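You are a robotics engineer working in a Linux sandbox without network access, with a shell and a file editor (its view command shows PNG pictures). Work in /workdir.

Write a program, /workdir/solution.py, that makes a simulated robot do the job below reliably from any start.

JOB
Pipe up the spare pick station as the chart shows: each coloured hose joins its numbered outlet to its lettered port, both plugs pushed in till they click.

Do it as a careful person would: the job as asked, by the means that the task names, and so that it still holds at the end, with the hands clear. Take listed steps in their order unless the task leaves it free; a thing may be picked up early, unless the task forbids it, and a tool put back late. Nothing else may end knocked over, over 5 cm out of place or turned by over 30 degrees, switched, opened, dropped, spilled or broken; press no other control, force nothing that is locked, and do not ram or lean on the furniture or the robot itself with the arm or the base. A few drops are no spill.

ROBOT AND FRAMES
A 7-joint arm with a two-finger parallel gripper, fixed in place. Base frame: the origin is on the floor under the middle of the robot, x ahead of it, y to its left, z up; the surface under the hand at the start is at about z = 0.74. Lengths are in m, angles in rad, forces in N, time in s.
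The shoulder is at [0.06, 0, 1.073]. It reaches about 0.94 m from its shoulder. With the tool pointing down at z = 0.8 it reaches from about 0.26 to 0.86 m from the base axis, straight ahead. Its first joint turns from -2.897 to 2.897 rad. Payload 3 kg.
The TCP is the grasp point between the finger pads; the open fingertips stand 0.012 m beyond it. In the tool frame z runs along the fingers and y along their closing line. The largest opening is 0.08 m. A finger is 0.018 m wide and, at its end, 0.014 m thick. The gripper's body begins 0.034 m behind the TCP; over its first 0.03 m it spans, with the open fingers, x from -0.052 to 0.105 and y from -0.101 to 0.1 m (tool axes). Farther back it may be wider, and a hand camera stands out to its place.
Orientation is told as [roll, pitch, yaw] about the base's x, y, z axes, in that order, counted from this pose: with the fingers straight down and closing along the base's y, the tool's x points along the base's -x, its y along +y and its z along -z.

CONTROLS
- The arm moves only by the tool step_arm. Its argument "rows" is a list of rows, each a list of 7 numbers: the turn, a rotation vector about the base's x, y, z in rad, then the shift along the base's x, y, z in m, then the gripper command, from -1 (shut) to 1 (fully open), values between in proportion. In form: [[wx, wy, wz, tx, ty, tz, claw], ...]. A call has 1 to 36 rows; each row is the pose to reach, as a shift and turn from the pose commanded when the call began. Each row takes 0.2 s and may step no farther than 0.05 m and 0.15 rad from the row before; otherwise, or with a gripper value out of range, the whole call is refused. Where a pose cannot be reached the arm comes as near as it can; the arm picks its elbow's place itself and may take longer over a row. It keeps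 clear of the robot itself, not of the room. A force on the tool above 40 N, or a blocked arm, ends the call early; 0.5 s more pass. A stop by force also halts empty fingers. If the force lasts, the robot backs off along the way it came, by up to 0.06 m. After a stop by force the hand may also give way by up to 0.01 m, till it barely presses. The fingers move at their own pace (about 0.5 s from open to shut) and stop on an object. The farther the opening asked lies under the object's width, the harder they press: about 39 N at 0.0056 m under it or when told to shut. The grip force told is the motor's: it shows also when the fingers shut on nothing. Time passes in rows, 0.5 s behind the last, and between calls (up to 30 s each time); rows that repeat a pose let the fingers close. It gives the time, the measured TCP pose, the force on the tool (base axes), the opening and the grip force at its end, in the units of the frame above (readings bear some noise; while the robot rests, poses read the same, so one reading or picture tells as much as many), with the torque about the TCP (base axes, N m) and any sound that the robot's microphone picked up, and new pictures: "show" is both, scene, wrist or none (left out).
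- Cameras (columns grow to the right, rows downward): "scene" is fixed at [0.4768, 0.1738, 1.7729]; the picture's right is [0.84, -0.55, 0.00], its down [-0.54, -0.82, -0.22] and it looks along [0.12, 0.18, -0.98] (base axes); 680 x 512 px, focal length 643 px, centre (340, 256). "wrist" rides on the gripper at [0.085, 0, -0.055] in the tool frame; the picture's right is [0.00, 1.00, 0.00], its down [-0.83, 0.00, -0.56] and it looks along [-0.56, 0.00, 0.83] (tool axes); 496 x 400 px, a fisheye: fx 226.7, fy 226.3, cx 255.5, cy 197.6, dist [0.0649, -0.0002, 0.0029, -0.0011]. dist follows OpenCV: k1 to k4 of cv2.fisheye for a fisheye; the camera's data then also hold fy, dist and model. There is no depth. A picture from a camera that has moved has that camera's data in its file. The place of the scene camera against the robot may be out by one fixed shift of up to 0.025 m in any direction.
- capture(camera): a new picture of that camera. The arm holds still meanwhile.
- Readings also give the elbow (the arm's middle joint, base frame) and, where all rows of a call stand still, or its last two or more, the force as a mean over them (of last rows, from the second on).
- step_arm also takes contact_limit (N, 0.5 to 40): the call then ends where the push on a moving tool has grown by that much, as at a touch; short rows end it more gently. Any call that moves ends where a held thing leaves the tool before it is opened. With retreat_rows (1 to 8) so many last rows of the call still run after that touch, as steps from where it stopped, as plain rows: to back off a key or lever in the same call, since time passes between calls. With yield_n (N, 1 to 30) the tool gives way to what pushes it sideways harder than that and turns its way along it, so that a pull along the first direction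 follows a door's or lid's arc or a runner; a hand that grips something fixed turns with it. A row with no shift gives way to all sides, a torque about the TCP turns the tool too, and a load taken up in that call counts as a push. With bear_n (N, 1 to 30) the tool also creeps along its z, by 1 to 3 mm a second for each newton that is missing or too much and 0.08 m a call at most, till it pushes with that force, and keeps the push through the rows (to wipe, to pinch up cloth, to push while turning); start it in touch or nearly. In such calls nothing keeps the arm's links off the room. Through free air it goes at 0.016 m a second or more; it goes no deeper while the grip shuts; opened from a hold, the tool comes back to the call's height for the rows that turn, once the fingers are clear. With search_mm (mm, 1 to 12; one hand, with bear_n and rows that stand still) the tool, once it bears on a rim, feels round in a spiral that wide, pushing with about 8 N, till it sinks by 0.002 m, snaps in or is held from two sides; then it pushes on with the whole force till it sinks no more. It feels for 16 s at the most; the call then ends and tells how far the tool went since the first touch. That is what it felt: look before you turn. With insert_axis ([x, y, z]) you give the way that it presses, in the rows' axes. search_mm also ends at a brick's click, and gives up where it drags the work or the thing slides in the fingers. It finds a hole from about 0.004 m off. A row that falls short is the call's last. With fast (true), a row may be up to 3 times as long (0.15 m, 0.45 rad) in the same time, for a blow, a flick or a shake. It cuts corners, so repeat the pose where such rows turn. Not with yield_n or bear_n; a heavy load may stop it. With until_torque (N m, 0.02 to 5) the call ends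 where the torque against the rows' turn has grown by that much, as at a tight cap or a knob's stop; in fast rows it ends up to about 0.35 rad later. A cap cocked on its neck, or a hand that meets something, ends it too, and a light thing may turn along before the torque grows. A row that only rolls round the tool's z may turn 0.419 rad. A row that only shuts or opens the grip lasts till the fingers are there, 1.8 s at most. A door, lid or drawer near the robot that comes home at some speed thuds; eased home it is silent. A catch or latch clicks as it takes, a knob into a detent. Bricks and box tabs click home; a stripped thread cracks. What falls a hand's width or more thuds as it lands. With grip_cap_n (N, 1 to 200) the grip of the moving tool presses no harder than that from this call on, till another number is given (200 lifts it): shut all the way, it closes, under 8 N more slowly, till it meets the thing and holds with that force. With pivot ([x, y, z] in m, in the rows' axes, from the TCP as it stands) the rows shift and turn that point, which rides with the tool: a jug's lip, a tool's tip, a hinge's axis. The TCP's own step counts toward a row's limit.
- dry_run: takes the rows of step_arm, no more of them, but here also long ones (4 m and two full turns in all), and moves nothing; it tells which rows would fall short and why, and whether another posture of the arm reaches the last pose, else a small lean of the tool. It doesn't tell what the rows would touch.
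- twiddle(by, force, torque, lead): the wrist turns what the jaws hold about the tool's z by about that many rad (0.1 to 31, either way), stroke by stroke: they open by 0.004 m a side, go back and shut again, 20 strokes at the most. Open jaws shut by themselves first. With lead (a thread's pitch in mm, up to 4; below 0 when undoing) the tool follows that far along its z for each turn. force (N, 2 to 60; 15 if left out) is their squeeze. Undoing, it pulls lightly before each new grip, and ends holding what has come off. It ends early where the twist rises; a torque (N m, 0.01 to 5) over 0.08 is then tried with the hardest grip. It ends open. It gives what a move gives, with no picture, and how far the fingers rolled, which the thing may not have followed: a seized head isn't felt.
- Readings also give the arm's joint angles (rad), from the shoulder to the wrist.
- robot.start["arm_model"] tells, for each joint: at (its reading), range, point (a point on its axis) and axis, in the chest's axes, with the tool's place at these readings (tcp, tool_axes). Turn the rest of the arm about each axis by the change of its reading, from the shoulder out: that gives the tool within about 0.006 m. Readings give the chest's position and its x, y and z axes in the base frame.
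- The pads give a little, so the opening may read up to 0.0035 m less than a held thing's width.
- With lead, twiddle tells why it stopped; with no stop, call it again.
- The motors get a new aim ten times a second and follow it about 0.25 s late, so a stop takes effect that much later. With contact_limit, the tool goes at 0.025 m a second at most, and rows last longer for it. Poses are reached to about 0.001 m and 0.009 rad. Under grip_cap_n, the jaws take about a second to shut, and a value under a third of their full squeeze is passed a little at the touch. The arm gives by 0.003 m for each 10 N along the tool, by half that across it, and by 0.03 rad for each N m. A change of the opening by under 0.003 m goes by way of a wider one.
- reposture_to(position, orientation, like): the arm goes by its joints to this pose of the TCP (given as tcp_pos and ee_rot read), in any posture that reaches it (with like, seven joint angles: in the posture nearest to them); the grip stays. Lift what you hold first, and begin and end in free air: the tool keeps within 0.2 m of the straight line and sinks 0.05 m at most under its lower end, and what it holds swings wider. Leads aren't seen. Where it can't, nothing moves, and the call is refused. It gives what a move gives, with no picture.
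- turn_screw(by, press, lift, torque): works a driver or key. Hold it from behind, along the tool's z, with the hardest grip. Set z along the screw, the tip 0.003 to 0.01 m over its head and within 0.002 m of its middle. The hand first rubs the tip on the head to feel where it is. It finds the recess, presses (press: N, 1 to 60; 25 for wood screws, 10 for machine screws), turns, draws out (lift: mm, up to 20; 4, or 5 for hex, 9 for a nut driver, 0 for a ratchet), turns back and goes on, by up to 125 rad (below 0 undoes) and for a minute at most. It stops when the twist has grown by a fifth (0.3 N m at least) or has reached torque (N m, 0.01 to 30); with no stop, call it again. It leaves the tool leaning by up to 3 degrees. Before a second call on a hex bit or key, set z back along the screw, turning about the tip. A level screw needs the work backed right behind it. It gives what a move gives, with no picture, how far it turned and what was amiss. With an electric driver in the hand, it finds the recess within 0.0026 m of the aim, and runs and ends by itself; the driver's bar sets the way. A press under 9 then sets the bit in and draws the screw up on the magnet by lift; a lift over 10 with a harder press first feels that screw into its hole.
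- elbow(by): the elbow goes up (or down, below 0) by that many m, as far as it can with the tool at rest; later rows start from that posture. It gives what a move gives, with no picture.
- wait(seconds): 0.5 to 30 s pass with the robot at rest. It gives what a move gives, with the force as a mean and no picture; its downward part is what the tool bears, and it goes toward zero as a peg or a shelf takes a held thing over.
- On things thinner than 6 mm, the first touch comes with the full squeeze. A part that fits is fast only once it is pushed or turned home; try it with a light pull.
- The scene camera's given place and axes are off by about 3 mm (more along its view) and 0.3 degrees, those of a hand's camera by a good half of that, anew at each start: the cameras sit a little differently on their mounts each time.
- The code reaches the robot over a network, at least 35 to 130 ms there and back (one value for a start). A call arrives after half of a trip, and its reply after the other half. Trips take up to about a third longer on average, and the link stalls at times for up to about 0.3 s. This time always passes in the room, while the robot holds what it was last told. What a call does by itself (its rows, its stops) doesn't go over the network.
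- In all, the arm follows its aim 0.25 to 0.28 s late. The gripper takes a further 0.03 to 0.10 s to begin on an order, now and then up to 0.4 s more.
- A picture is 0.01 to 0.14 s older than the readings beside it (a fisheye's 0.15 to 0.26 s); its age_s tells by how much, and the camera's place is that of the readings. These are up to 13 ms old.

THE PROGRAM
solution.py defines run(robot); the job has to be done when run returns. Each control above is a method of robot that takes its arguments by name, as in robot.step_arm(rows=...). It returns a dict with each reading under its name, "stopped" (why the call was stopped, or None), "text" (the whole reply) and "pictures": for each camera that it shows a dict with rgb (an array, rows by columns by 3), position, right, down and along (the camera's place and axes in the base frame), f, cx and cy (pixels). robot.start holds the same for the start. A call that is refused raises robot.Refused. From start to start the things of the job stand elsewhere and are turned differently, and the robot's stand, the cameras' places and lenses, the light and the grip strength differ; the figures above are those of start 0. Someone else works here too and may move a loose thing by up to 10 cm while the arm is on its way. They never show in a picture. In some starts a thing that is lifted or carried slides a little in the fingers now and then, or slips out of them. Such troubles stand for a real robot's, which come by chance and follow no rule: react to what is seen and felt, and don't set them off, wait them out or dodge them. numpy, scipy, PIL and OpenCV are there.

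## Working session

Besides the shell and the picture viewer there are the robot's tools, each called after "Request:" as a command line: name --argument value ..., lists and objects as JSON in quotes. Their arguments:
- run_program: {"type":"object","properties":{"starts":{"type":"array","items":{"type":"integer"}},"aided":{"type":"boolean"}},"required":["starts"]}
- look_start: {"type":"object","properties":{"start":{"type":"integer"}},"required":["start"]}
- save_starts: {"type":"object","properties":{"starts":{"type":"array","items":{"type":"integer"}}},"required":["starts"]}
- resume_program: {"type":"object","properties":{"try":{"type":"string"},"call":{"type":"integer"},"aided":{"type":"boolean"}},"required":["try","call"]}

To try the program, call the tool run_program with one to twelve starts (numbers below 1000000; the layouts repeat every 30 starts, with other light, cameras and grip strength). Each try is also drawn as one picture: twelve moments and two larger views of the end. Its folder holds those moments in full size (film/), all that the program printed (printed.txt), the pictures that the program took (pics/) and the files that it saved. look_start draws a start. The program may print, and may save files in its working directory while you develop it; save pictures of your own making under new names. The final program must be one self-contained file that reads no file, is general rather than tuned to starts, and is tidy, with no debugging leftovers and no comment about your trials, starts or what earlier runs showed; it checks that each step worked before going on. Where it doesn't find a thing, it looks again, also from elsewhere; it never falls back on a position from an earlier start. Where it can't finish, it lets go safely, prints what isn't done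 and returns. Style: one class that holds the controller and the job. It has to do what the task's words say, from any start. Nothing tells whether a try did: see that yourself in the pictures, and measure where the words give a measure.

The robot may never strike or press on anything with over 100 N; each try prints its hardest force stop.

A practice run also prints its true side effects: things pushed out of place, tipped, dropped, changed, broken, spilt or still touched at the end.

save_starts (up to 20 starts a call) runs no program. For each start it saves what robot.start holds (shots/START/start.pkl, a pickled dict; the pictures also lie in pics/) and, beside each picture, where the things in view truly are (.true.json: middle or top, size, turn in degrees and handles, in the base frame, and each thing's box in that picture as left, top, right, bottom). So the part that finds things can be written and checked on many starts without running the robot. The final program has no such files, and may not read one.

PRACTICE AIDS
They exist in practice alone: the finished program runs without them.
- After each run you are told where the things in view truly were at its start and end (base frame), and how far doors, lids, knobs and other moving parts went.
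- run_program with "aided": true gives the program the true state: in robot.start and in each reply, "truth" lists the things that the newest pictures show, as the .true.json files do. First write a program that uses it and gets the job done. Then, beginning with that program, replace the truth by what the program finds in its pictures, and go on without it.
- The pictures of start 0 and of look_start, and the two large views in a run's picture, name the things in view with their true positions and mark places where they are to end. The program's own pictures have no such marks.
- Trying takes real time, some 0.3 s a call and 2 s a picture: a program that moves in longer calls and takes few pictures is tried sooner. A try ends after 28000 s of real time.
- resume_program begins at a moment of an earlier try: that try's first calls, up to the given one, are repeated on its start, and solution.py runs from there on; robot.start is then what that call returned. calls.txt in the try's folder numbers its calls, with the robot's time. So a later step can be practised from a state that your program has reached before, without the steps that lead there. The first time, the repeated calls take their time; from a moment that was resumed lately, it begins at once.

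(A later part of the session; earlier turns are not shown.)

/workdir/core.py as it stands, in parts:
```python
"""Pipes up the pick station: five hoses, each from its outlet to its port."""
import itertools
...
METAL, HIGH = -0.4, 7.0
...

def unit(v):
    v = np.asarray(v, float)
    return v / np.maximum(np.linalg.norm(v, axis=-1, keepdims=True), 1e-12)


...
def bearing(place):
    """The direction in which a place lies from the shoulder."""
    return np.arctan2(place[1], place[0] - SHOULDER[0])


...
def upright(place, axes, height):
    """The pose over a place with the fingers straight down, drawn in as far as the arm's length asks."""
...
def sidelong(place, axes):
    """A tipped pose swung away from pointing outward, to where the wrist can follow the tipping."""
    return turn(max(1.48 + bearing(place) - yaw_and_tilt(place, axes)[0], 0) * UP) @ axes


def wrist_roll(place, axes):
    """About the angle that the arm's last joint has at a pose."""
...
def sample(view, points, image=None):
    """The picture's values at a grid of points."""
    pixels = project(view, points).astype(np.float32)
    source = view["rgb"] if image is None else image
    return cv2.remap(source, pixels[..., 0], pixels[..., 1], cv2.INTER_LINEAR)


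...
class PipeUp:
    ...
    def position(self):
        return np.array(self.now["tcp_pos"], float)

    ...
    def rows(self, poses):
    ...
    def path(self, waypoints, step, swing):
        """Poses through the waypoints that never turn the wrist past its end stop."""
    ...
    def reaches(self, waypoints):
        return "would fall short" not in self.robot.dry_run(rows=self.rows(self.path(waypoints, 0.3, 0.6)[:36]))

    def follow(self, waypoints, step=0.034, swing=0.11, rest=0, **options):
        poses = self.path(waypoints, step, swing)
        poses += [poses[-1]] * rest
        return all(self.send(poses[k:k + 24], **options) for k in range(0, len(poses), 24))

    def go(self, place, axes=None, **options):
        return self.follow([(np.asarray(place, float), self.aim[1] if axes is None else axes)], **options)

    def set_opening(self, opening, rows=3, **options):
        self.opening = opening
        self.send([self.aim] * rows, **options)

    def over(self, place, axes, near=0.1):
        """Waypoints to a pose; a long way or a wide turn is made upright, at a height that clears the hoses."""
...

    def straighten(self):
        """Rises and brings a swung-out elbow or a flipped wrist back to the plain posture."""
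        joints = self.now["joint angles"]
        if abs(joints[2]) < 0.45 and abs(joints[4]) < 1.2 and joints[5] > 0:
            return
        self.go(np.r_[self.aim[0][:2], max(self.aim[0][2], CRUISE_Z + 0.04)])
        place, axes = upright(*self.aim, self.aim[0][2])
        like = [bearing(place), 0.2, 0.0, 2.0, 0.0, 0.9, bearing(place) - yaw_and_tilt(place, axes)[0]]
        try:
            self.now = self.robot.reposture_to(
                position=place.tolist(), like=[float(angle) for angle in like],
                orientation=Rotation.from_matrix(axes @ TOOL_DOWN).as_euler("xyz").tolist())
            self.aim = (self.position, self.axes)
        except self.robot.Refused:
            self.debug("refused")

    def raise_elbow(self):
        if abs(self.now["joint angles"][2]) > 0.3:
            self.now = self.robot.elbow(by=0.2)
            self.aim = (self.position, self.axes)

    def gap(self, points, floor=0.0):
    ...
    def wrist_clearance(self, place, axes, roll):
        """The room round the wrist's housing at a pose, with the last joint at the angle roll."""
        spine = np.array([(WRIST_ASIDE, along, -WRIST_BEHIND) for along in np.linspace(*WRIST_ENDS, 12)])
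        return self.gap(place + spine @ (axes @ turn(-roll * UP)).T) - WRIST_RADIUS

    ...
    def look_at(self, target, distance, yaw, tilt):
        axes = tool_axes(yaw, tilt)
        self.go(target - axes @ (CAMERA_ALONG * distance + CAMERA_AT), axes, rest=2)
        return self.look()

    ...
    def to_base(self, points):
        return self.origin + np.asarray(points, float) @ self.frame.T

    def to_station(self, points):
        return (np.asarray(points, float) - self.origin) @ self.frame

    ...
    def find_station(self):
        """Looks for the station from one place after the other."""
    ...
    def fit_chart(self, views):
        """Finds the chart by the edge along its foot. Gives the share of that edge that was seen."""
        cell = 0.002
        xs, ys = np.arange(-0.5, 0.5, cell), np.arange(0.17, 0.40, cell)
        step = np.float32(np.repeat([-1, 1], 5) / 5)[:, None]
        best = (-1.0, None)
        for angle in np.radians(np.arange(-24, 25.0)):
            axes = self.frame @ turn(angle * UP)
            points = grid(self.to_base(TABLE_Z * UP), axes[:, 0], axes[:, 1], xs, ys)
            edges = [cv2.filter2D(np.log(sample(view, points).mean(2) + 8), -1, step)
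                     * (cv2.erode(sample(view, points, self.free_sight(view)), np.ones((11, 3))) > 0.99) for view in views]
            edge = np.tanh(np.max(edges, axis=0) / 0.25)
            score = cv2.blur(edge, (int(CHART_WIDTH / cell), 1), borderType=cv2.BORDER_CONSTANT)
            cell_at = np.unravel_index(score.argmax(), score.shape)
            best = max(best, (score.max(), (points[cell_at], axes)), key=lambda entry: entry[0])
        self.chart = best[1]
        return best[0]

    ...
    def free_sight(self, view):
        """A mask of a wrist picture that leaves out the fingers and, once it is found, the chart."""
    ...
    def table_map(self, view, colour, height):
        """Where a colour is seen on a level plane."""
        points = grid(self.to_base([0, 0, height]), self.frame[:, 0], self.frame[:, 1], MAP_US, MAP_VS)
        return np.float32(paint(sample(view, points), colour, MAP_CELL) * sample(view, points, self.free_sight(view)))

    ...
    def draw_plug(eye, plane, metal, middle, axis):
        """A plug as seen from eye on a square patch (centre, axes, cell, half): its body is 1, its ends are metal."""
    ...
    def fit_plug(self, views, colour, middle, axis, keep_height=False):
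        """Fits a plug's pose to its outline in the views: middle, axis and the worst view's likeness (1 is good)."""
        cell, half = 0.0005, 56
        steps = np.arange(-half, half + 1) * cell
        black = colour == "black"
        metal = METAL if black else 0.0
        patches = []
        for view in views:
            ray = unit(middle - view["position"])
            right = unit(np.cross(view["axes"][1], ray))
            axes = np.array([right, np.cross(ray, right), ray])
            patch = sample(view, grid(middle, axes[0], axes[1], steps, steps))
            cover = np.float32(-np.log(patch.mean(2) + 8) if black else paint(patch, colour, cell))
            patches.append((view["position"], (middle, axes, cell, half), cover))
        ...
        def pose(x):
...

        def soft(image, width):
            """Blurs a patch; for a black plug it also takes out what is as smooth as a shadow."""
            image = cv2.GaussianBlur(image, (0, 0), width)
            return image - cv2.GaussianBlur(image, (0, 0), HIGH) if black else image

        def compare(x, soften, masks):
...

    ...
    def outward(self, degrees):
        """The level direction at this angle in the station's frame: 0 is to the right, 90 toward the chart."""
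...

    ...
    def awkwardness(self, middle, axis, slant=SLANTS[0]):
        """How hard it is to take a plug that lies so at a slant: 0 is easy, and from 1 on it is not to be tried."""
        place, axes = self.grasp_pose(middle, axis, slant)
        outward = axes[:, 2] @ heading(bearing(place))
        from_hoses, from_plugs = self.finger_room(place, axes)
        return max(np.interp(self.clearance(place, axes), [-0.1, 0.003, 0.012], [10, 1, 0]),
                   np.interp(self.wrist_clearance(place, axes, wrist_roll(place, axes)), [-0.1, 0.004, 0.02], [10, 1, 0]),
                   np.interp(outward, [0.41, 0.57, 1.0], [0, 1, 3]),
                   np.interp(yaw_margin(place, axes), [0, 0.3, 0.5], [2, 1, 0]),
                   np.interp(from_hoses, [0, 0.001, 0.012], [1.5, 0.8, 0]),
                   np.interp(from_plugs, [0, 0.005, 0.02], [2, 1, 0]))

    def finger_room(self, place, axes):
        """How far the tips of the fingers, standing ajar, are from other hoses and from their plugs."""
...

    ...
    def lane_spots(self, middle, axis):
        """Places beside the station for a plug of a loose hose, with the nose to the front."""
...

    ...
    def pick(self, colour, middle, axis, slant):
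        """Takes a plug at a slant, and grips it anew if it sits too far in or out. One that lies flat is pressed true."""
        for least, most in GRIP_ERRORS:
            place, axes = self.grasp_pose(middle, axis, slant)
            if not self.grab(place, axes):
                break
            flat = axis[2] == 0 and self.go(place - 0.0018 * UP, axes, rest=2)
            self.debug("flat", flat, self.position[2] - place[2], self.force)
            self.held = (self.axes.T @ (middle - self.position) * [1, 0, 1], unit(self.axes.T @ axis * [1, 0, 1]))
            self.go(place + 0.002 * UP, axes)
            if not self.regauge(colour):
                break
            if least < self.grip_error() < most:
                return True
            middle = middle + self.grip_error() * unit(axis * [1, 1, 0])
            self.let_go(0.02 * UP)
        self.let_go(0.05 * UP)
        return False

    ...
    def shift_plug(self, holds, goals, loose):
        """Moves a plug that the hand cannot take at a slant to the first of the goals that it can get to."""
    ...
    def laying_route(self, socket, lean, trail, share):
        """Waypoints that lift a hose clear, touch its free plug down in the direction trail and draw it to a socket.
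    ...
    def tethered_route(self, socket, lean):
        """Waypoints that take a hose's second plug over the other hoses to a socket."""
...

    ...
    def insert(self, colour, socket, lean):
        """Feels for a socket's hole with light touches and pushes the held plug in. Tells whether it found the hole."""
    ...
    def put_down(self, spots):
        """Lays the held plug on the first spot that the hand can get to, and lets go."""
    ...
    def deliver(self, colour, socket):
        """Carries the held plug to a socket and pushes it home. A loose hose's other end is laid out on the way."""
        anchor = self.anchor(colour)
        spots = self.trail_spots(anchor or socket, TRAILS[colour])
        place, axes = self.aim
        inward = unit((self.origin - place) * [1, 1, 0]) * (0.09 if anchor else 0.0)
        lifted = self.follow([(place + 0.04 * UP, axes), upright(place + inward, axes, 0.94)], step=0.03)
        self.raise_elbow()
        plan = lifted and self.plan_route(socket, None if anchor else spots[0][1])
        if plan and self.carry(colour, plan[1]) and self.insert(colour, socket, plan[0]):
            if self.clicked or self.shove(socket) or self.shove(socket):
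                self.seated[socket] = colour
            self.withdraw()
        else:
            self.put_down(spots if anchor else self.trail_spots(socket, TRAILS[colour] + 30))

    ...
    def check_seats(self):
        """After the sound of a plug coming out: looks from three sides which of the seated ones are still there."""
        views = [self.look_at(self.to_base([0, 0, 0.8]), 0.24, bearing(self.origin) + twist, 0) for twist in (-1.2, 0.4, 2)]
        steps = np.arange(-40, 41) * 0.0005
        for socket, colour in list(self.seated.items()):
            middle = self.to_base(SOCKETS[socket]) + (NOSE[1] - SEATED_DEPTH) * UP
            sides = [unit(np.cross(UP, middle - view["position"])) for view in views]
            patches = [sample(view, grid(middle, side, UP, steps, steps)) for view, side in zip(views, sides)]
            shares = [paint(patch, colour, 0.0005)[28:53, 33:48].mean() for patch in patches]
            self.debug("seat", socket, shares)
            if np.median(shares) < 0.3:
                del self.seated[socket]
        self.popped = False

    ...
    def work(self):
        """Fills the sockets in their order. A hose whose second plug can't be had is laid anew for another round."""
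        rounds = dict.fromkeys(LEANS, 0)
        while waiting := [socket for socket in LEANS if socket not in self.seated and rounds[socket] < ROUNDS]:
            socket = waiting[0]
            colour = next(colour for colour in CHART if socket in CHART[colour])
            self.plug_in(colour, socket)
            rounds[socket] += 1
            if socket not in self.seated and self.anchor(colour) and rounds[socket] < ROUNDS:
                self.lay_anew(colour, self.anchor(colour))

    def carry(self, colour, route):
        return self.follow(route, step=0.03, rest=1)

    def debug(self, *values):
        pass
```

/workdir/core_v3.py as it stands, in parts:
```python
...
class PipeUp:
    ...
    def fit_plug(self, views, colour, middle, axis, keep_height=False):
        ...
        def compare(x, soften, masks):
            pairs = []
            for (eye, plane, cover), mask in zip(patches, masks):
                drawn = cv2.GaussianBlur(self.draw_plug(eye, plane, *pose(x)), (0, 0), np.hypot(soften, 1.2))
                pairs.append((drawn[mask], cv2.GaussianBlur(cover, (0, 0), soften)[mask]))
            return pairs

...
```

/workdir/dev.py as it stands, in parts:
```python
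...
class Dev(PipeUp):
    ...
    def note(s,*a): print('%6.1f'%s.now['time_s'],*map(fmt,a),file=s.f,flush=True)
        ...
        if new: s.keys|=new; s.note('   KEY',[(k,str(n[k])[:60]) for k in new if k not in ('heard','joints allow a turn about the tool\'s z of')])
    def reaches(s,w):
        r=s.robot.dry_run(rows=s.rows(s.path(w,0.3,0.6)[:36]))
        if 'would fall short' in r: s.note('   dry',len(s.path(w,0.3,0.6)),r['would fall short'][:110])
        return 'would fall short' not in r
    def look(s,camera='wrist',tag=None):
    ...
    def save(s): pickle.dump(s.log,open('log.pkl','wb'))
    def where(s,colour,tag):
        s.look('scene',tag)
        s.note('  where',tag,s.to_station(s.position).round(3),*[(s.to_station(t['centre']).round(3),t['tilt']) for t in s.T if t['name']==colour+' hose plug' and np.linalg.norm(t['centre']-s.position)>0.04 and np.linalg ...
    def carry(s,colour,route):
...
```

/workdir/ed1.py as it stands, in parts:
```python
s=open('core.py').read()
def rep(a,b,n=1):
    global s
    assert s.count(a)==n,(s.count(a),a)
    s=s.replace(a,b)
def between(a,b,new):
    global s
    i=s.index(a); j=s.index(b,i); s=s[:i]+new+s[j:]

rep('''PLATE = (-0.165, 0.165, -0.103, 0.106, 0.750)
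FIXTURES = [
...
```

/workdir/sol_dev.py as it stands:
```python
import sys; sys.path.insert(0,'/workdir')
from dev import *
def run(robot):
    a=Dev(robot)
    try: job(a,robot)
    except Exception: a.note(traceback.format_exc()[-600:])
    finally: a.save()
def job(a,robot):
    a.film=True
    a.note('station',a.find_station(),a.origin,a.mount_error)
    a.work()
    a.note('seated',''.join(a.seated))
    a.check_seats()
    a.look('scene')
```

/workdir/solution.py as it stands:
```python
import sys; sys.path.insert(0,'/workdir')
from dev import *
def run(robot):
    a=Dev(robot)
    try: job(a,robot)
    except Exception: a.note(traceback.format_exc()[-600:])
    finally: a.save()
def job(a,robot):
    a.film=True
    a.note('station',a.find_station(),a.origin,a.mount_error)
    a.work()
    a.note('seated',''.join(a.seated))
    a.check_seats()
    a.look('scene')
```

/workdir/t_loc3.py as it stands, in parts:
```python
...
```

```bash
cd /workdir && cat > ed2.py <<'E'
s=open('core.py').read()
def rep(a,b,n=1):
    global s
    assert s.count(a)==n,(s.count(a),a)
    s=s.replace(a,b)
def between(a,b,new):
    global s
    i=s.index(a); j=s.index(b,i); s=s[:i]+new+s[j:]

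between('"""Pipes up','def unit(v)','''"""Pipes up the pick station: five hoses, each from its numbered outlet to its lettered port.

The station is measured with the hand camera. Each hose is taken by one plug, lifted clear and plugged in so that its
other end comes to lie beside the station; then that end is fetched. A plug is held at a slant, which lets the hand
stand it upright, and is pushed home by feel until it clicks.
"""
import contextlib
import itertools

import cv2
import numpy as np
from scipy.optimize import least_squares
from scipy.spatial.transform import Rotation

UP = np.array([0.0, 0.0, 1.0])

# The piping chart: each hose's outlet and port.
CHART = {"blue": "1B", "red": "2A", "green": "3E", "yellow": "4D", "black": "5C"}
# The hoses' colours, as the logarithms of red, green and blue less their mean.
TINTS = {"blue": (-0.63, -0.01, 0.64), "red": (0.75, -0.35, -0.40),
         "green": (-0.40, 0.52, -0.12), "yellow": (0.52, 0.31, -0.83)}

# The station's frame: u to the right, v toward the chart, z above the floor. Directions are in degrees from u.
TABLE_Z, LABEL_Z = 0.740, 0.7502
SOCKETS = {
    "1": (-0.080, 0.05, 0.7993), "2": (-0.040, 0.05, 0.7993), "3": (0.0, 0.05, 0.7993),
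    "4": (0.040, 0.05, 0.7993), "5": (0.080, 0.05, 0.7993),
    "A": (-0.130, -0.05, 0.7972), "B": (-0.075, -0.05, 0.7972), "C": (0.0, -0.05, 0.7911),
    "D": (0.070, -0.05, 0.7932), "E": (0.110, -0.05, 0.7932),
}
HOLES = np.array(list(SOCKETS.values()))
LABELS = np.array([(u, v - 0.033, LABEL_Z) for u, v, _ in HOLES])
# What the hand keeps clear of, as boxes: (u from, u to, v from, v to, top).
FIXTURES = [
    (-0.370, 0.900, -0.165, 0.600, TABLE_Z), (-0.165, 0.165, -0.103, 0.106, 0.750),  # table and plate
    (-0.105, 0.105, 0.033, 0.095, 0.786), (-0.122, 0.122, 0.042, 0.058, 0.776),  # valve block
    (-0.146, -0.035, -0.066, -0.034, 0.785), (-0.015, 0.035, -0.066, -0.034, 0.777),  # cylinder and vacuum
    (0.055, 0.148, -0.066, -0.034, 0.779),  # gripper
    (-0.900, -0.395, -0.300, 0.600, 0.778), (-0.900, -0.470, -0.200, 0.600, 0.850),  # the bench on the left
    (0.440, 0.900, -0.165, 0.000, 0.792), (0.460, 0.900, 0.000, 0.600, 0.850),  # things on the right
]
CHART_WIDTH, CHART_SLOPE, CHART_TOP = 0.42, 0.5, 1.01
# The map of the table on which plugs are looked for, and the places from which it is seen.
MAP_CELL = 0.001
MAP_US, MAP_VS = np.arange(-0.46, 0.52, MAP_CELL), np.arange(-0.22, 0.40, MAP_CELL)
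ON_TABLE = ((MAP_US > -0.365) & (MAP_US < 0.43) & (MAP_VS > -0.163)[:, None]
            & ((abs(MAP_US) > 0.17) | (abs(MAP_VS) > 0.11)[:, None]))
SURVEYS = [(0.24, 0.03), (-0.24, 0.03), (0.10, 0.13), (0.20, -0.08), (0.06, -0.10),
           (-0.20, -0.08), (-0.10, 0.13), (-0.06, -0.10)]

# The sockets in an order that leaves the hand room, each with the direction in which the hand leans there.
LEANS = {"1": 45, "2": 45, "A": 320, "B": 315, "D": 285, "E": 300, "3": 45, "4": 45, "5": 45, "C": 290}
# The direction in which each hose's free end is laid out while its first plug goes in.
TRAILS = {"blue": 190, "red": 165, "yellow": 22, "green": 5, "black": -30}
TRAIL = 0.21  # from the socket to the free plug once it lies
TOUCHDOWN = 0.28  # from the socket to where that plug first meets the table
HANG = 0.065  # how far aside of the hand it hangs
ATTEMPTS, ROUNDS = 7, 3

# A plug along its axis, measured from the middle of its coloured body: (from, to, radius).
NOSE, BODY, COLLAR = (0.010, 0.022, 0.003), (-0.010, 0.010, 0.0062), (-0.017, -0.010, 0.0045)
STUB = (-0.024, -0.017, 0.002)
LYING_Z = TABLE_Z + 0.006
SEATED_DEPTH = 0.0117
PLUG_WIDTHS = (0.008, 0.0135)  # the openings that a held plug gives
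SLANTS = np.radians([44, 51])  # between the fingers and the plug
GRIP = 0.0075  # from the TCP to the body's middle, along the plug
GRIP_ERRORS = [(-0.003, 0.0035), (-0.0035, 0.0045), (-0.0045, 0.0055)]  # allowed at the first, second and third grip
# Where to feel for a socket's hole, along the hand's lean and across it, the likeliest first.
PROBES = sorted(((0.0018 * (i + j % 2 / 2), 0.0016 * j) for i in range(-4, 4) for j in (-1, 0, 1)),
                key=lambda probe: np.hypot(probe[0] - 0.0001, 2.5 * probe[1]))[:13]

# The robot.
SHOULDER = np.array([0.06, 0.0, 1.073])
TOOL_DOWN = np.diag([-1.0, 1.0, -1.0])
YAW_MIDDLE = np.radians(20)  # of the wrist's range, counted from the arm's bearing
CRUISE_Z = 1.0
AJAR = 0.019
CAMERA_AT = np.array([0.085, 0.0, -0.055])
CAMERA_ALONG = np.array([-0.56, 0.0, 0.828])
# The hand in the tool frame: (half width, outline in x and z).
HAND_PARTS = [
    (0.101, [(-0.021, -0.034), (0.021, -0.034), (0.030, -0.107), (-0.030, -0.107)]),
    (0.012, [(-0.030, -0.046), (-0.052, -0.046), (-0.052, -0.086), (-0.030, -0.086)]),
    (0.014, [(0.073, -0.063), (0.097, -0.047), (0.112, -0.070), (0.088, -0.087)]),
    (0.045, [(-0.045, -0.107), (0.045, -0.107), (0.060, -0.300), (-0.060, -0.300)]),
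]
FINGER_CORNER = np.array([0.009, 0.0, 0.012])
FINGER_OUTLINE = [(-0.009, 0.012), (0.009, 0.012), (0.009, -0.034), (-0.009, -0.034)]
# The wrist's housing is a cylinder that stands behind the hand and to one side of it.
WRIST_BEHIND, WRIST_ASIDE, WRIST_ENDS, WRIST_RADIUS = 0.207, 0.088, (-0.04, 0.10), 0.05


''')
rep('metal = METAL if black','metal = -0.4 if black')
rep('(0, 0), HIGH)','(0, 0), 7)')
rep('''        try:
            self.now = self.robot.reposture_to(''','''        with contextlib.suppress(self.robot.Refused):
            self.now = self.robot.reposture_to(''')
rep('''        except self.robot.Refused:
            self.debug("refused")
''','')
rep('''        if abs(self.now["joint angles"][2]) > 0.3:
            self.now = self.robot.elbow(by=0.2)
            self.aim = (self.position, self.axes)
''','''        if abs(self.now["joint angles"][2]) > 0.45:
            with contextlib.suppress(self.robot.Refused):
                self.now = self.robot.elbow(by=0.2)
                self.aim = (self.position, self.axes)
''')
rep('''        return "would fall short" not in self.robot.dry_run(rows=self.rows(self.path(waypoints, 0.3, 0.6)[:36]))
''','''        try:
            return "would fall short" not in self.robot.dry_run(rows=self.rows(self.path(waypoints, 0.3, 0.6)[:36]))
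        except self.robot.Refused:
            return False
''')
rep('''            flat = axis[2] == 0 and self.go(place - 0.0018 * UP, axes, rest=2)
            self.debug("flat", flat, self.position[2] - place[2], self.force)
''','''            if axis[2] == 0:
                self.go(place - 0.0018 * UP, axes, rest=2)
            self.debug("flat", axis[2] == 0, self.position[2] - place[2], self.force)
''')
rep('if np.median(shares) < 0.3:','if max(shares) < 0.3:')
rep('''    def carry(self, colour, route):
        return self.follow(route, step=0.03, rest=1)

''','''    def stand_clear(self):
        """Lays down what is still in the hand, and rises clear of the hoses."""
        if self.held is not None:
            self.put_down(self.lane_spots(self.position, self.outward(270)))
        self.go(np.r_[self.aim[0][:2], max(self.aim[0][2], 0.93)])
        self.follow([upright(*self.aim, 1.08)], rest=1)
        self.set_opening(0.08)

    def run(self):
        try:
            if self.find_station():
                self.work()
            else:
                print("The station was not found.")
        except self.robot.Refused as refusal:
            print(f"The robot refused a move: {refusal}")
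        with contextlib.suppress(self.robot.Refused):
            self.stand_clear()
        missing = [f"{colour} into {socket}" for colour in CHART for socket in CHART[colour] if socket not in self.seated]
        print(f"Not plugged: {', '.join(missing)}." if missing else "All five hoses are plugged in at both ends.")

''')
rep('self.carry(colour, plan[1])','self.follow(plan[1], step=0.03, rest=1)')
s+='''

def run(robot):
    PipeUp(robot).run()
'''
open('core.py','w').write(s)
d=open('dev.py').read()
i=d.index('    def where(s'); d=d[:i]+'''    def work(s):
        s.note('station',s.origin,s.mount_error); super().work(); s.note('seated',''.join(s.seated))
'''
d=d.replace('''    def reaches(s,w):
        r=s.robot.dry_run(rows=s.rows(s.path(w,0.3,0.6)[:36]))''','''    def reaches(s,w):
        try: r=s.robot.dry_run(rows=s.rows(s.path(w,0.3,0.6)[:36]))
        except s.robot.Refused as e: s.note('REFUSED',str(e)[:100]); return False''')
open('dev.py','w').write(d)
open('sol_dev.py','w').write('''import sys; sys.path.insert(0,'/workdir')
from dev import Dev
import traceback
def run(robot):
    a=Dev(robot)
    try: a.run(); a.look('scene')
    except Exception: a.note(traceback.format_exc()[-600:])
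    finally: a.save()
''')
open('build.py','w').write('''s=open('core.py').read()
s=s.replace("""
    def debug(self, *values):
        pass
""","")
s=''.join(l for l in s.splitlines(True) if not l.strip().startswith('self.debug('))
assert 'debug' not in s
compile(s,'s','exec'); open('final.py','w').write(s)
print(len(s.splitlines()),'lines;',sum(len(l)>120 for l in s.splitlines()),'long')
''')
E
python3 ed2.py && python3 build.py && python3 -m pyflakes final.py; awk 'length>120{print FILENAME":"FNR": "$0}' final.py
```

```text
1186 lines; 17 long
final.py:480:         for u, distance, twist, tilt in ((0.05, 0.21, -1.2, -0.2), (0, 0.18, 0, 0.1), (0, 0.18, 0.8, -0.3), (0, 0.21, 2, 0)):
final.py:504:                      * (cv2.erode(sample(view, points, self.free_sight(view)), np.ones((11, 3))) > 0.99) for view in views]
final.py:521:             rim = rim[:len(rim) // 2] @ [[CHART_WIDTH + 0.01, 0, 0], [0, 0, 0], np.array([0, CHART_SLOPE, 1]) * (CHART_TOP - TABLE_Z)]
final.py:538:         dx, dy = (np.float32(d.reshape(len(angles), -1)) for d in (along * cos - across * sin, along * sin + across * cos))
final.py:599:             return [(soft(self.draw_plug(eye, plane, metal, *pose(x)), np.hypot(soften, 1.2))[mask], soft(cover, soften)[mask])
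final.py:603:             errors = [drawn * (drawn @ seen) / (drawn @ drawn + 1e-6) - seen for drawn, seen in compare(x, soften, masks)]
final.py:643:         hoses = {name: np.uint8(self.table_map(view, name, TABLE_Z + 0.003) > (0.4 if name in TINTS else 0.6)) for name in CHART}
final.py:645:         taken = sum((hoses[name] for name in CHART if name != colour and CHART[name][1] not in self.seated), 0 * hoses[colour])
final.py:681:                    np.interp(self.wrist_clearance(place, axes, wrist_roll(place, axes)), [-0.1, 0.004, 0.02], [10, 1, 0]),
final.py:831:         """Takes a plug at a slant, and grips it anew if it sits too far in or out. One that lies flat is pressed true."""
final.py:957:         return SOCKETS[socket][2] - self.to_station(self.position + self.axes @ (self.held[0] + NOSE[1] * self.held[1]))[2]
final.py:1046:             route = self.tethered_route(socket, lean) if trail is None else self.laying_route(socket, lean, trail, share)
final.py:1075:             route = [*self.over(np.r_[hover[:2], 0.97], sidelong(hover, axes)), (np.r_[hover[:2], 0.92], axes), (hover, axes)]
final.py:1097:         """The ways to take a plug for plugging, the best first: (middle, axis, slant). The fingers may turn it a little."""
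final.py:1125:             if (self.shift_plug([(middle + offset * axis, axis, offset) for offset in (0, -0.007, 0.007)], goals, not anchor)
final.py:1132:         views = [self.look_at(self.to_base([0, 0, 0.8]), 0.24, bearing(self.origin) + twist, 0) for twist in (-1.2, 0.4, 2)]
final.py:1181:         missing = [f"{colour} into {socket}" for colour in CHART for socket in CHART[colour] if socket not in self.seated]
python3.13: No module named pyflakes
```

```bash
cd /workdir && cat > ed3.py <<'E'
s=open('core.py').read()
def rep(a,b,n=1):
    global s
    assert s.count(a)==n,(s.count(a),a)
    s=s.replace(a,b)
rep('''        for u, distance, twist, tilt in ((0.05, 0.21, -1.2, -0.2), (0, 0.18, 0, 0.1), (0, 0.18, 0.8, -0.3), (0, 0.21, 2, 0)):
''','''        for u, distance, twist, tilt in STATION_VIEWS:
''')
rep('''CHART_WIDTH, CHART_SLOPE, CHART_TOP = 0.42, 0.5, 1.01
''','''CHART_WIDTH, CHART_SLOPE, CHART_TOP = 0.42, 0.5, 1.01
# How the hand camera measures the station: (u aimed at, distance, yaw from the arm's bearing, tilt).
STATION_VIEWS = [(0.05, 0.21, -1.2, -0.2), (0.0, 0.18, 0.0, 0.1), (0.0, 0.18, 0.8, -0.3), (0.0, 0.21, 2.0, 0.0)]
''')
rep('''        best = (-1.0, None)
''','''        sights = [self.free_sight(view) for view in views]
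        best = (-1.0, None)
''')
rep('''                     * (cv2.erode(sample(view, points, self.free_sight(view)), np.ones((11, 3))) > 0.99) for view in views]
''','''                     * (cv2.erode(sample(view, points, sight), np.ones((11, 3))) > 0.99)
                     for view, sight in zip(views, sights)]
''')
rep('''            rim = rim[:len(rim) // 2] @ [[CHART_WIDTH + 0.01, 0, 0], [0, 0, 0], np.array([0, CHART_SLOPE, 1]) * (CHART_TOP - TABLE_Z)]
''','''            height = CHART_TOP - TABLE_Z
            rim = rim[:len(rim) // 2] @ [[CHART_WIDTH + 0.01, 0, 0], [0, 0, 0], [0, CHART_SLOPE * height, height]]
''')
rep('''        dx, dy = (np.float32(d.reshape(len(angles), -1)) for d in (along * cos - across * sin, along * sin + across * cos))
''','''        dx = np.float32(along * cos - across * sin).reshape(len(angles), -1)
        dy = np.float32(along * sin + across * cos).reshape(len(angles), -1)
''')
rep('''            return [(soft(self.draw_plug(eye, plane, metal, *pose(x)), np.hypot(soften, 1.2))[mask], soft(cover, soften)[mask])
                    for (eye, plane, cover), mask in zip(patches, masks)]
''','''            for (eye, plane, cover), mask in zip(patches, masks):
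                drawn = self.draw_plug(eye, plane, metal, *pose(x))
                yield soft(drawn, np.hypot(soften, 1.2))[mask], soft(cover, soften)[mask]
''')
rep('''            errors = [drawn * (drawn @ seen) / (drawn @ drawn + 1e-6) - seen for drawn, seen in compare(x, soften, masks)]
''','''            errors = [drawn * (drawn @ seen) / (drawn @ drawn + 1e-6) - seen
                      for drawn, seen in compare(x, soften, masks)]
''')
rep('''        hoses = {name: np.uint8(self.table_map(view, name, TABLE_Z + 0.003) > (0.4 if name in TINTS else 0.6)) for name in CHART}
''','''        hoses = {name: np.uint8(self.table_map(view, name, TABLE_Z + 0.003) > (0.4 if name in TINTS else 0.6))
                 for name in CHART}
''')
rep('''        taken = sum((hoses[name] for name in CHART if name != colour and CHART[name][1] not in self.seated), 0 * hoses[colour])
''','''        others = [name for name in CHART if name != colour and not set(CHART[name]) <= set(self.seated)]
        taken = sum(map(hoses.get, others), 0 * hoses[colour])
''')
rep('''        from_hoses, from_plugs = self.finger_room(place, axes)
        return max(''','''        from_hoses, from_plugs = self.finger_room(place, axes)
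        round_wrist = self.wrist_clearance(place, axes, wrist_roll(place, axes))
        return max(''')
rep('np.interp(self.wrist_clearance(place, axes, wrist_roll(place, axes)), [','np.interp(round_wrist, [')
rep('"""Takes a plug at a slant, and grips it anew if it sits too far in or out. One that lies flat is pressed true."""',
    '"""Takes a plug at a slant, and grips it anew if it sits too far in or out. A flat one is pressed true."""')
rep('''        return SOCKETS[socket][2] - self.to_station(self.position + self.axes @ (self.held[0] + NOSE[1] * self.held[1]))[2]
''','''        """How far the held plug's tip is under a socket's mouth."""
        tip = self.position + self.axes @ (self.held[0] + NOSE[1] * self.held[1])
        return SOCKETS[socket][2] - self.to_station(tip)[2]
''')
rep('''            route = self.tethered_route(socket, lean) if trail is None else self.laying_route(socket, lean, trail, share)
''','''            if trail is None:
                route = self.tethered_route(socket, lean)
            else:
                route = self.laying_route(socket, lean, trail, share)
''')
rep('''            route = [*self.over(np.r_[hover[:2], 0.97], sidelong(hover, axes)), (np.r_[hover[:2], 0.92], axes), (hover, axes)]
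''','''            route = self.over(np.r_[hover[:2], 0.97], sidelong(hover, axes))
            route += [(np.r_[hover[:2], 0.92], axes), (hover, axes)]
''')
rep('"""The ways to take a plug for plugging, the best first: (middle, axis, slant). The fingers may turn it a little."""',
    '"""The ways to take a plug for plugging, the best first: (middle, axis, slant). Some turn it a little."""')
rep('''            if (self.shift_plug([(middle + offset * axis, axis, offset) for offset in (0, -0.007, 0.007)], goals, not anchor)
''','''            holds = [(middle + offset * axis, axis, offset) for offset in (0, -0.007, 0.007)]
            if (self.shift_plug(holds, goals, not anchor)
''')
rep('''        views = [self.look_at(self.to_base([0, 0, 0.8]), 0.24, bearing(self.origin) + twist, 0) for twist in (-1.2, 0.4, 2)]
''','''        target = self.to_base([0, 0, 0.8])
        self.go(*upright(*self.aim, CRUISE_Z))
        views = [self.look_at(target, 0.26, bearing(target) + twist, 0) for twist in (-1.2, 0.4, 2.0)]
''')
rep('''        missing = [f"{colour} into {socket}" for colour in CHART for socket in CHART[colour] if socket not in self.seated]
''','''        missing = [f"{colour_of(socket)} into {socket}" for socket in SOCKETS if socket not in self.seated]
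''')
rep('''            socket = waiting[0]
            colour = next(colour for colour in CHART if socket in CHART[colour])
''','''            socket, colour = waiting[0], colour_of(waiting[0])
''')
rep('''def unit(v):''','''def colour_of(socket):
    return next(colour for colour in CHART if socket in CHART[colour])


def unit(v):''')
rep('''        self.go(*upright(*self.aim, CRUISE_Z))
''','''        self.rise()
''')
rep('''        self.go(np.r_[self.aim[0][:2], max(self.aim[0][2], 0.93)])
        self.follow([upright(*self.aim, 1.08)], rest=1)
''','''        self.rise()
''')
rep('''    def straighten(self):''','''    def rise(self):
        place, axes = self.aim
        self.follow([(np.r_[place[:2], max(place[2], 0.93)], axes), upright(place, axes, CRUISE_Z + 0.06)], rest=1)

    def straighten(self):''')
open('core.py','w').write(s)
E
python3 ed3.py && python3 build.py; grep -n "CHART\[" final.py; cp final.py solution.py; python3 t_loc3.py "col=='black'" | tail -3
```

```text
1212 lines; 0 long
97:    return next(colour for colour in CHART if socket in CHART[colour])
662:        others = [name for name in CHART if name != colour and not set(CHART[name]) <= set(self.seated)]
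1136:        return next((socket for socket in CHART[colour] if socket in self.seated), None)
031_start43 black 74 None
032_start39 black 81 None
63 mean [ 1.1 -0.   0.1  0.   2.4] sd [ 0.5  0.4  0.4  1.8 22.6] max [  2.3   1.    2.4   7.9 176.2]
```

Request:
run_program --starts '[61,77,82]'

```text
start 61: the program ran to its end; ended at 882 s after 611 calls; force stops 0; side effects: none; picture: runs/033_start61/film.png
truly, at the start (base frame, m): blue air hose middle [0.407, 0.547, 0.743]; blue hose plug middle [0.504, 0.65, 0.746], turned -42.0 degrees; blue hose plug middle [0.316, 0.439, 0.746], turned -42.0 degrees; red air hose middle [0.774, 0.149, 0.743]; red hose plug middle [0.89, 0.23, 0.746], turned -57.0 degrees; red hose plug middle [0.653, 0.077, 0.746], turned -57.0 degrees; green air hose middle [0.38, 0.666, 0.743]; green hose plug middle [0.482, 0.764, 0.746], turned -45.0 degrees; green hose plug middle [0.284, 0.562, 0.746], turned -45.0 degrees; yellow air hose middle [0.698, 0.224, 0.743]; yellow hose plug middle [0.796, 0.326, 0.746], turned -46.0 degrees; yellow hose plug middle [0.594, 0.128, 0.746], turned -46.0 degrees; black air hose middle [0.435, 0.617, 0.743]; black hose plug middle [0.535, 0.718, 0.746], turned -43.0 degrees; black hose plug middle [0.343, 0.51, 0.746], turned -43.0 degrees
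truly, at the end (base frame, m): blue air hose middle [0.463, 0.439, 0.856]; blue hose plug middle [0.458, 0.381, 0.807], turned -117.0 degrees; blue hose plug middle [0.526, 0.455, 0.808], turned 113.0 degrees; red air hose middle [0.485, 0.439, 0.874]; red hose plug middle [0.419, 0.42, 0.806], turned -108.0 degrees; red hose plug middle [0.554, 0.426, 0.808], turned 112.0 degrees; green air hose middle [0.557, 0.329, 0.845]; green hose plug middle [0.582, 0.398, 0.808], turned 26.0 degrees; green hose plug middle [0.589, 0.25, 0.803], turned 7.0 degrees; yellow air hose middle [0.591, 0.334, 0.877]; yellow hose plug middle [0.61, 0.37, 0.809], turned -10.0 degrees; yellow hose plug middle [0.561, 0.278, 0.803], turned -6.0 degrees; black air hose middle [0.579, 0.311, 0.843]; black hose plug middle [0.511, 0.327, 0.8], turned 128.0 degrees; black hose plug middle [0.638, 0.342, 0.808], turned 99.0 degrees
All five hoses are plugged in at both ends.

start 77: the program ran to its end; ended at 655 s after 421 calls; force stops 0; side effects: none; picture: runs/033_start77/film.png
truly, at the start (base frame, m): blue air hose middle [0.294, 0.358, 0.743]; blue hose plug middle [0.397, 0.455, 0.746], turned -45.0 degrees; blue hose plug middle [0.197, 0.255, 0.746], turned -45.0 degrees; red air hose middle [0.691, -0.005, 0.743]; red hose plug middle [0.806, 0.078, 0.746], turned -56.0 degrees; red hose plug middle [0.571, -0.08, 0.746], turned -56.0 degrees; green air hose middle [0.235, 0.435, 0.743]; green hose plug middle [0.341, 0.53, 0.746], turned -46.0 degrees; green hose plug middle [0.137, 0.334, 0.746], turned -46.0 degrees; yellow air hose middle [0.67, 0.09, 0.743]; yellow hose plug middle [0.784, 0.174, 0.746], turned -55.0 degrees; yellow hose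 plug middle [0.551, 0.013, 0.746], turned -55.0 degrees; black air hose middle [0.271, 0.405, 0.743]; black hose plug middle [0.379, 0.497, 0.746], turned -47.0 degrees; black hose plug middle [0.17, 0.305, 0.746], turned -47.0 degrees; piping chart middle [0.647, 0.48, 0.873], turned -55.0 degrees
truly, at the end (base frame, m): blue air hose middle [0.359, 0.26, 0.86]; blue hose plug middle [0.352, 0.203, 0.806], turned -113.0 degrees; blue hose plug middle [0.419, 0.278, 0.808], turned 112.0 degrees; red air hose middle [0.377, 0.268, 0.871]; red hose plug middle [0.313, 0.243, 0.806], turned -145.0 degrees; red hose plug middle [0.447, 0.25, 0.808], turned 112.0 degrees; green air hose middle [0.45, 0.151, 0.847]; green hose plug middle [0.475, 0.221, 0.808], turned 23.0 degrees; green hose plug middle [0.483, 0.073, 0.802], turned 9.0 degrees; yellow air hose middle [0.484, 0.159, 0.877]; yellow hose plug middle [0.504, 0.193, 0.809], turned -22.0 degrees; yellow hose plug middle [0.455, 0.101, 0.802], turned -7.0 degrees; black air hose middle [0.472, 0.133, 0.846]; black hose plug middle [0.405, 0.151, 0.8], turned 132.0 degrees; black hose plug middle [0.532, 0.165, 0.809], turned 114.0 degrees
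All five hoses are plugged in at both ends.

start 82: the program ran to its end; ended at 819 s after 480 calls; force stops 0; side effects: none; picture: runs/033_start82/film.png
truly, at the start (base frame, m): blue air hose middle [0.316, 0.373, 0.743]; blue hose plug middle [0.428, 0.459, 0.746], turned -50.0 degrees; blue hose plug middle [0.21, 0.279, 0.746], turned -51.0 degrees; red air hose middle [0.687, 0.097, 0.744]; red hose plug middle [0.759, 0.219, 0.746], turned -33.0 degrees; red hose plug middle [0.608, -0.021, 0.746], turned -30.0 degrees; green air hose middle [0.288, 0.488, 0.743]; green hose plug middle [0.381, 0.595, 0.746], turned -39.0 degrees; green hose plug middle [0.202, 0.375, 0.746], turned -39.0 degrees; yellow air hose middle [0.651, 0.043, 0.743]; yellow hose plug middle [0.758, 0.136, 0.746], turned -51.0 degrees; yellow hose plug middle [0.538, -0.042, 0.746], turned -51.0 degrees; black air hose middle [0.298, 0.409, 0.743]; black hose plug middle [0.409, 0.497, 0.746], turned -50.0 degrees; black hose plug middle [0.193, 0.315, 0.746], turned -50.0 degrees
truly, at the end (base frame, m): blue air hose middle [0.357, 0.262, 0.859]; blue hose plug middle [0.352, 0.204, 0.806], turned -117.0 degrees; blue hose plug middle [0.419, 0.278, 0.808], turned 112.0 degrees; red air hose middle [0.378, 0.262, 0.875]; red hose plug middle [0.313, 0.243, 0.807], turned -152.0 degrees; red hose plug middle [0.447, 0.25, 0.809], turned 113.0 degrees; green air hose middle [0.451, 0.15, 0.852]; green hose plug middle [0.475, 0.222, 0.808], turned 25.0 degrees; green hose plug middle [0.483, 0.073, 0.802], turned 8.0 degrees; yellow air hose middle [0.484, 0.16, 0.878]; yellow hose plug middle [0.504, 0.193, 0.809], turned -22.0 degrees;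 yellow hose plug middle [0.455, 0.101, 0.803], turned -7.0 degrees; black air hose middle [0.469, 0.142, 0.858]; black hose plug middle [0.405, 0.151, 0.8], turned 89.0 degrees; black hose plug middle [0.532, 0.165, 0.808], turned 111.0 degrees
All five hoses are plugged in at both ends.
```

```bash
cd /workdir && cp solution.py final_v1.py; cp core.py core_v8.py; ls runs/033_start61; head -c 600 runs/033_start61/calls.txt
```

```text
calls.txt
film
film.png
pics
printed.txt
solution.py
1 4.8 s step_arm
2 5.6 s step_arm
3 5.7 s capture
4 9.4 s step_arm
5 10.2 s step_arm
6 10.3 s capture
7 13.7 s step_arm
8 13.8 s capture
9 16.6 s step_arm
10 16.7 s capture
11 20.1 s step_arm
12 20.2 s capture
13 26.0 s step_arm
14 30.2 s step_arm
15 30.3 s capture
16 35.7 s step_arm
17 39.5 s step_arm
18 39.6 s capture
19 45.7 s step_arm
20 49.5 s step_arm
21 49.6 s capture
22 55.9 s step_arm
23 56.7 s step_arm
24 57.9 s step_arm
25 58.7 s step_arm
26 58.8 s capture
27 60.4 s step_arm
28 60.5 s capture
29 62.1 s dry_run
30 63.5 s step_arm
31 64.3 s step_arm
32 66.3 s step_arm
33 67.7 s step_a
```

View /workdir/runs/033_start61/film.png

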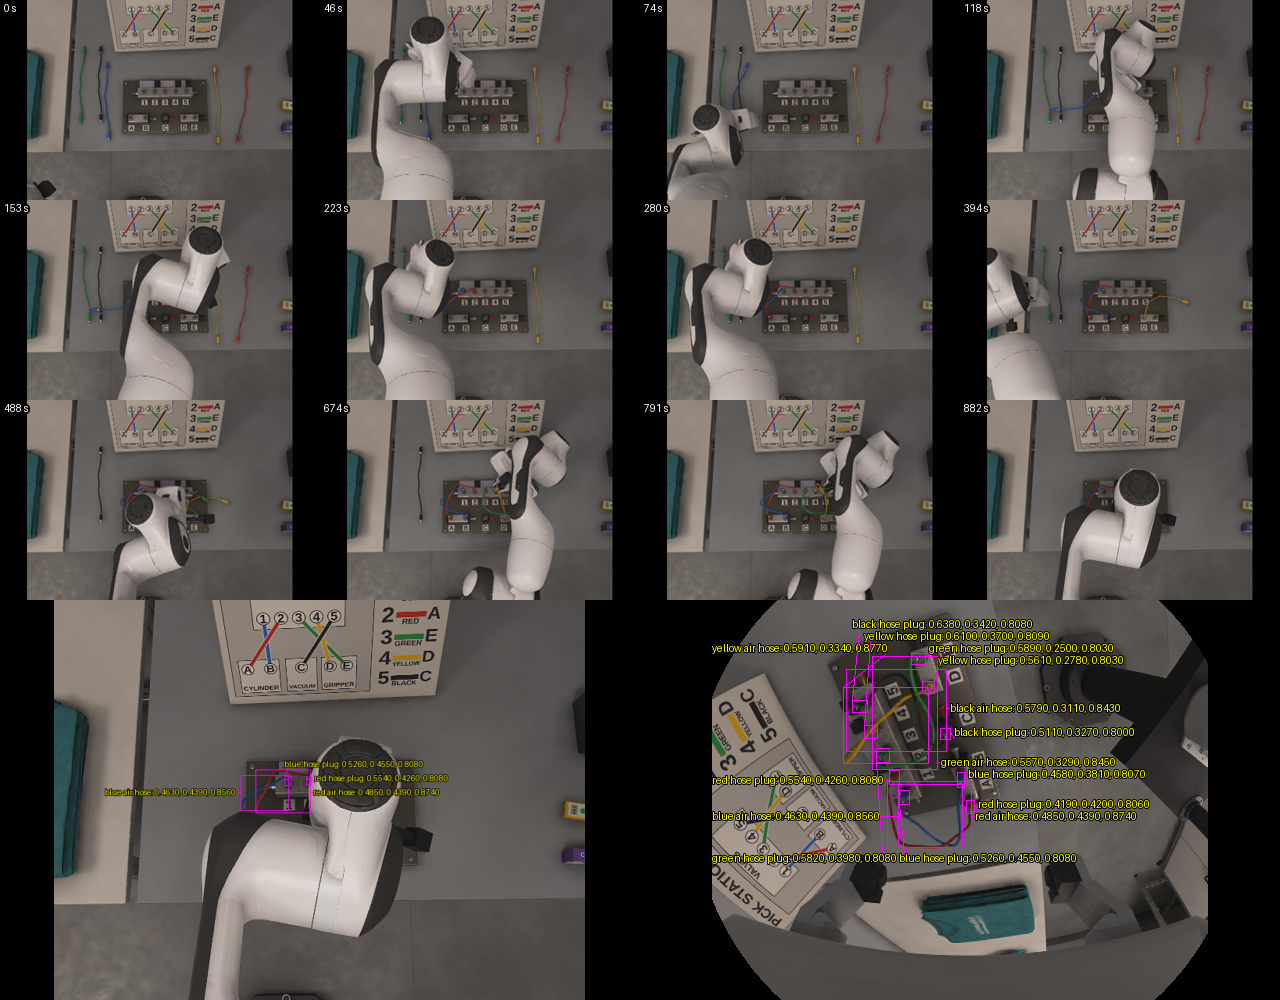

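```bash
cd /workdir && cp sol_dev.py solution.py && python3 -c "import dev"
```

```text
(no output)
```

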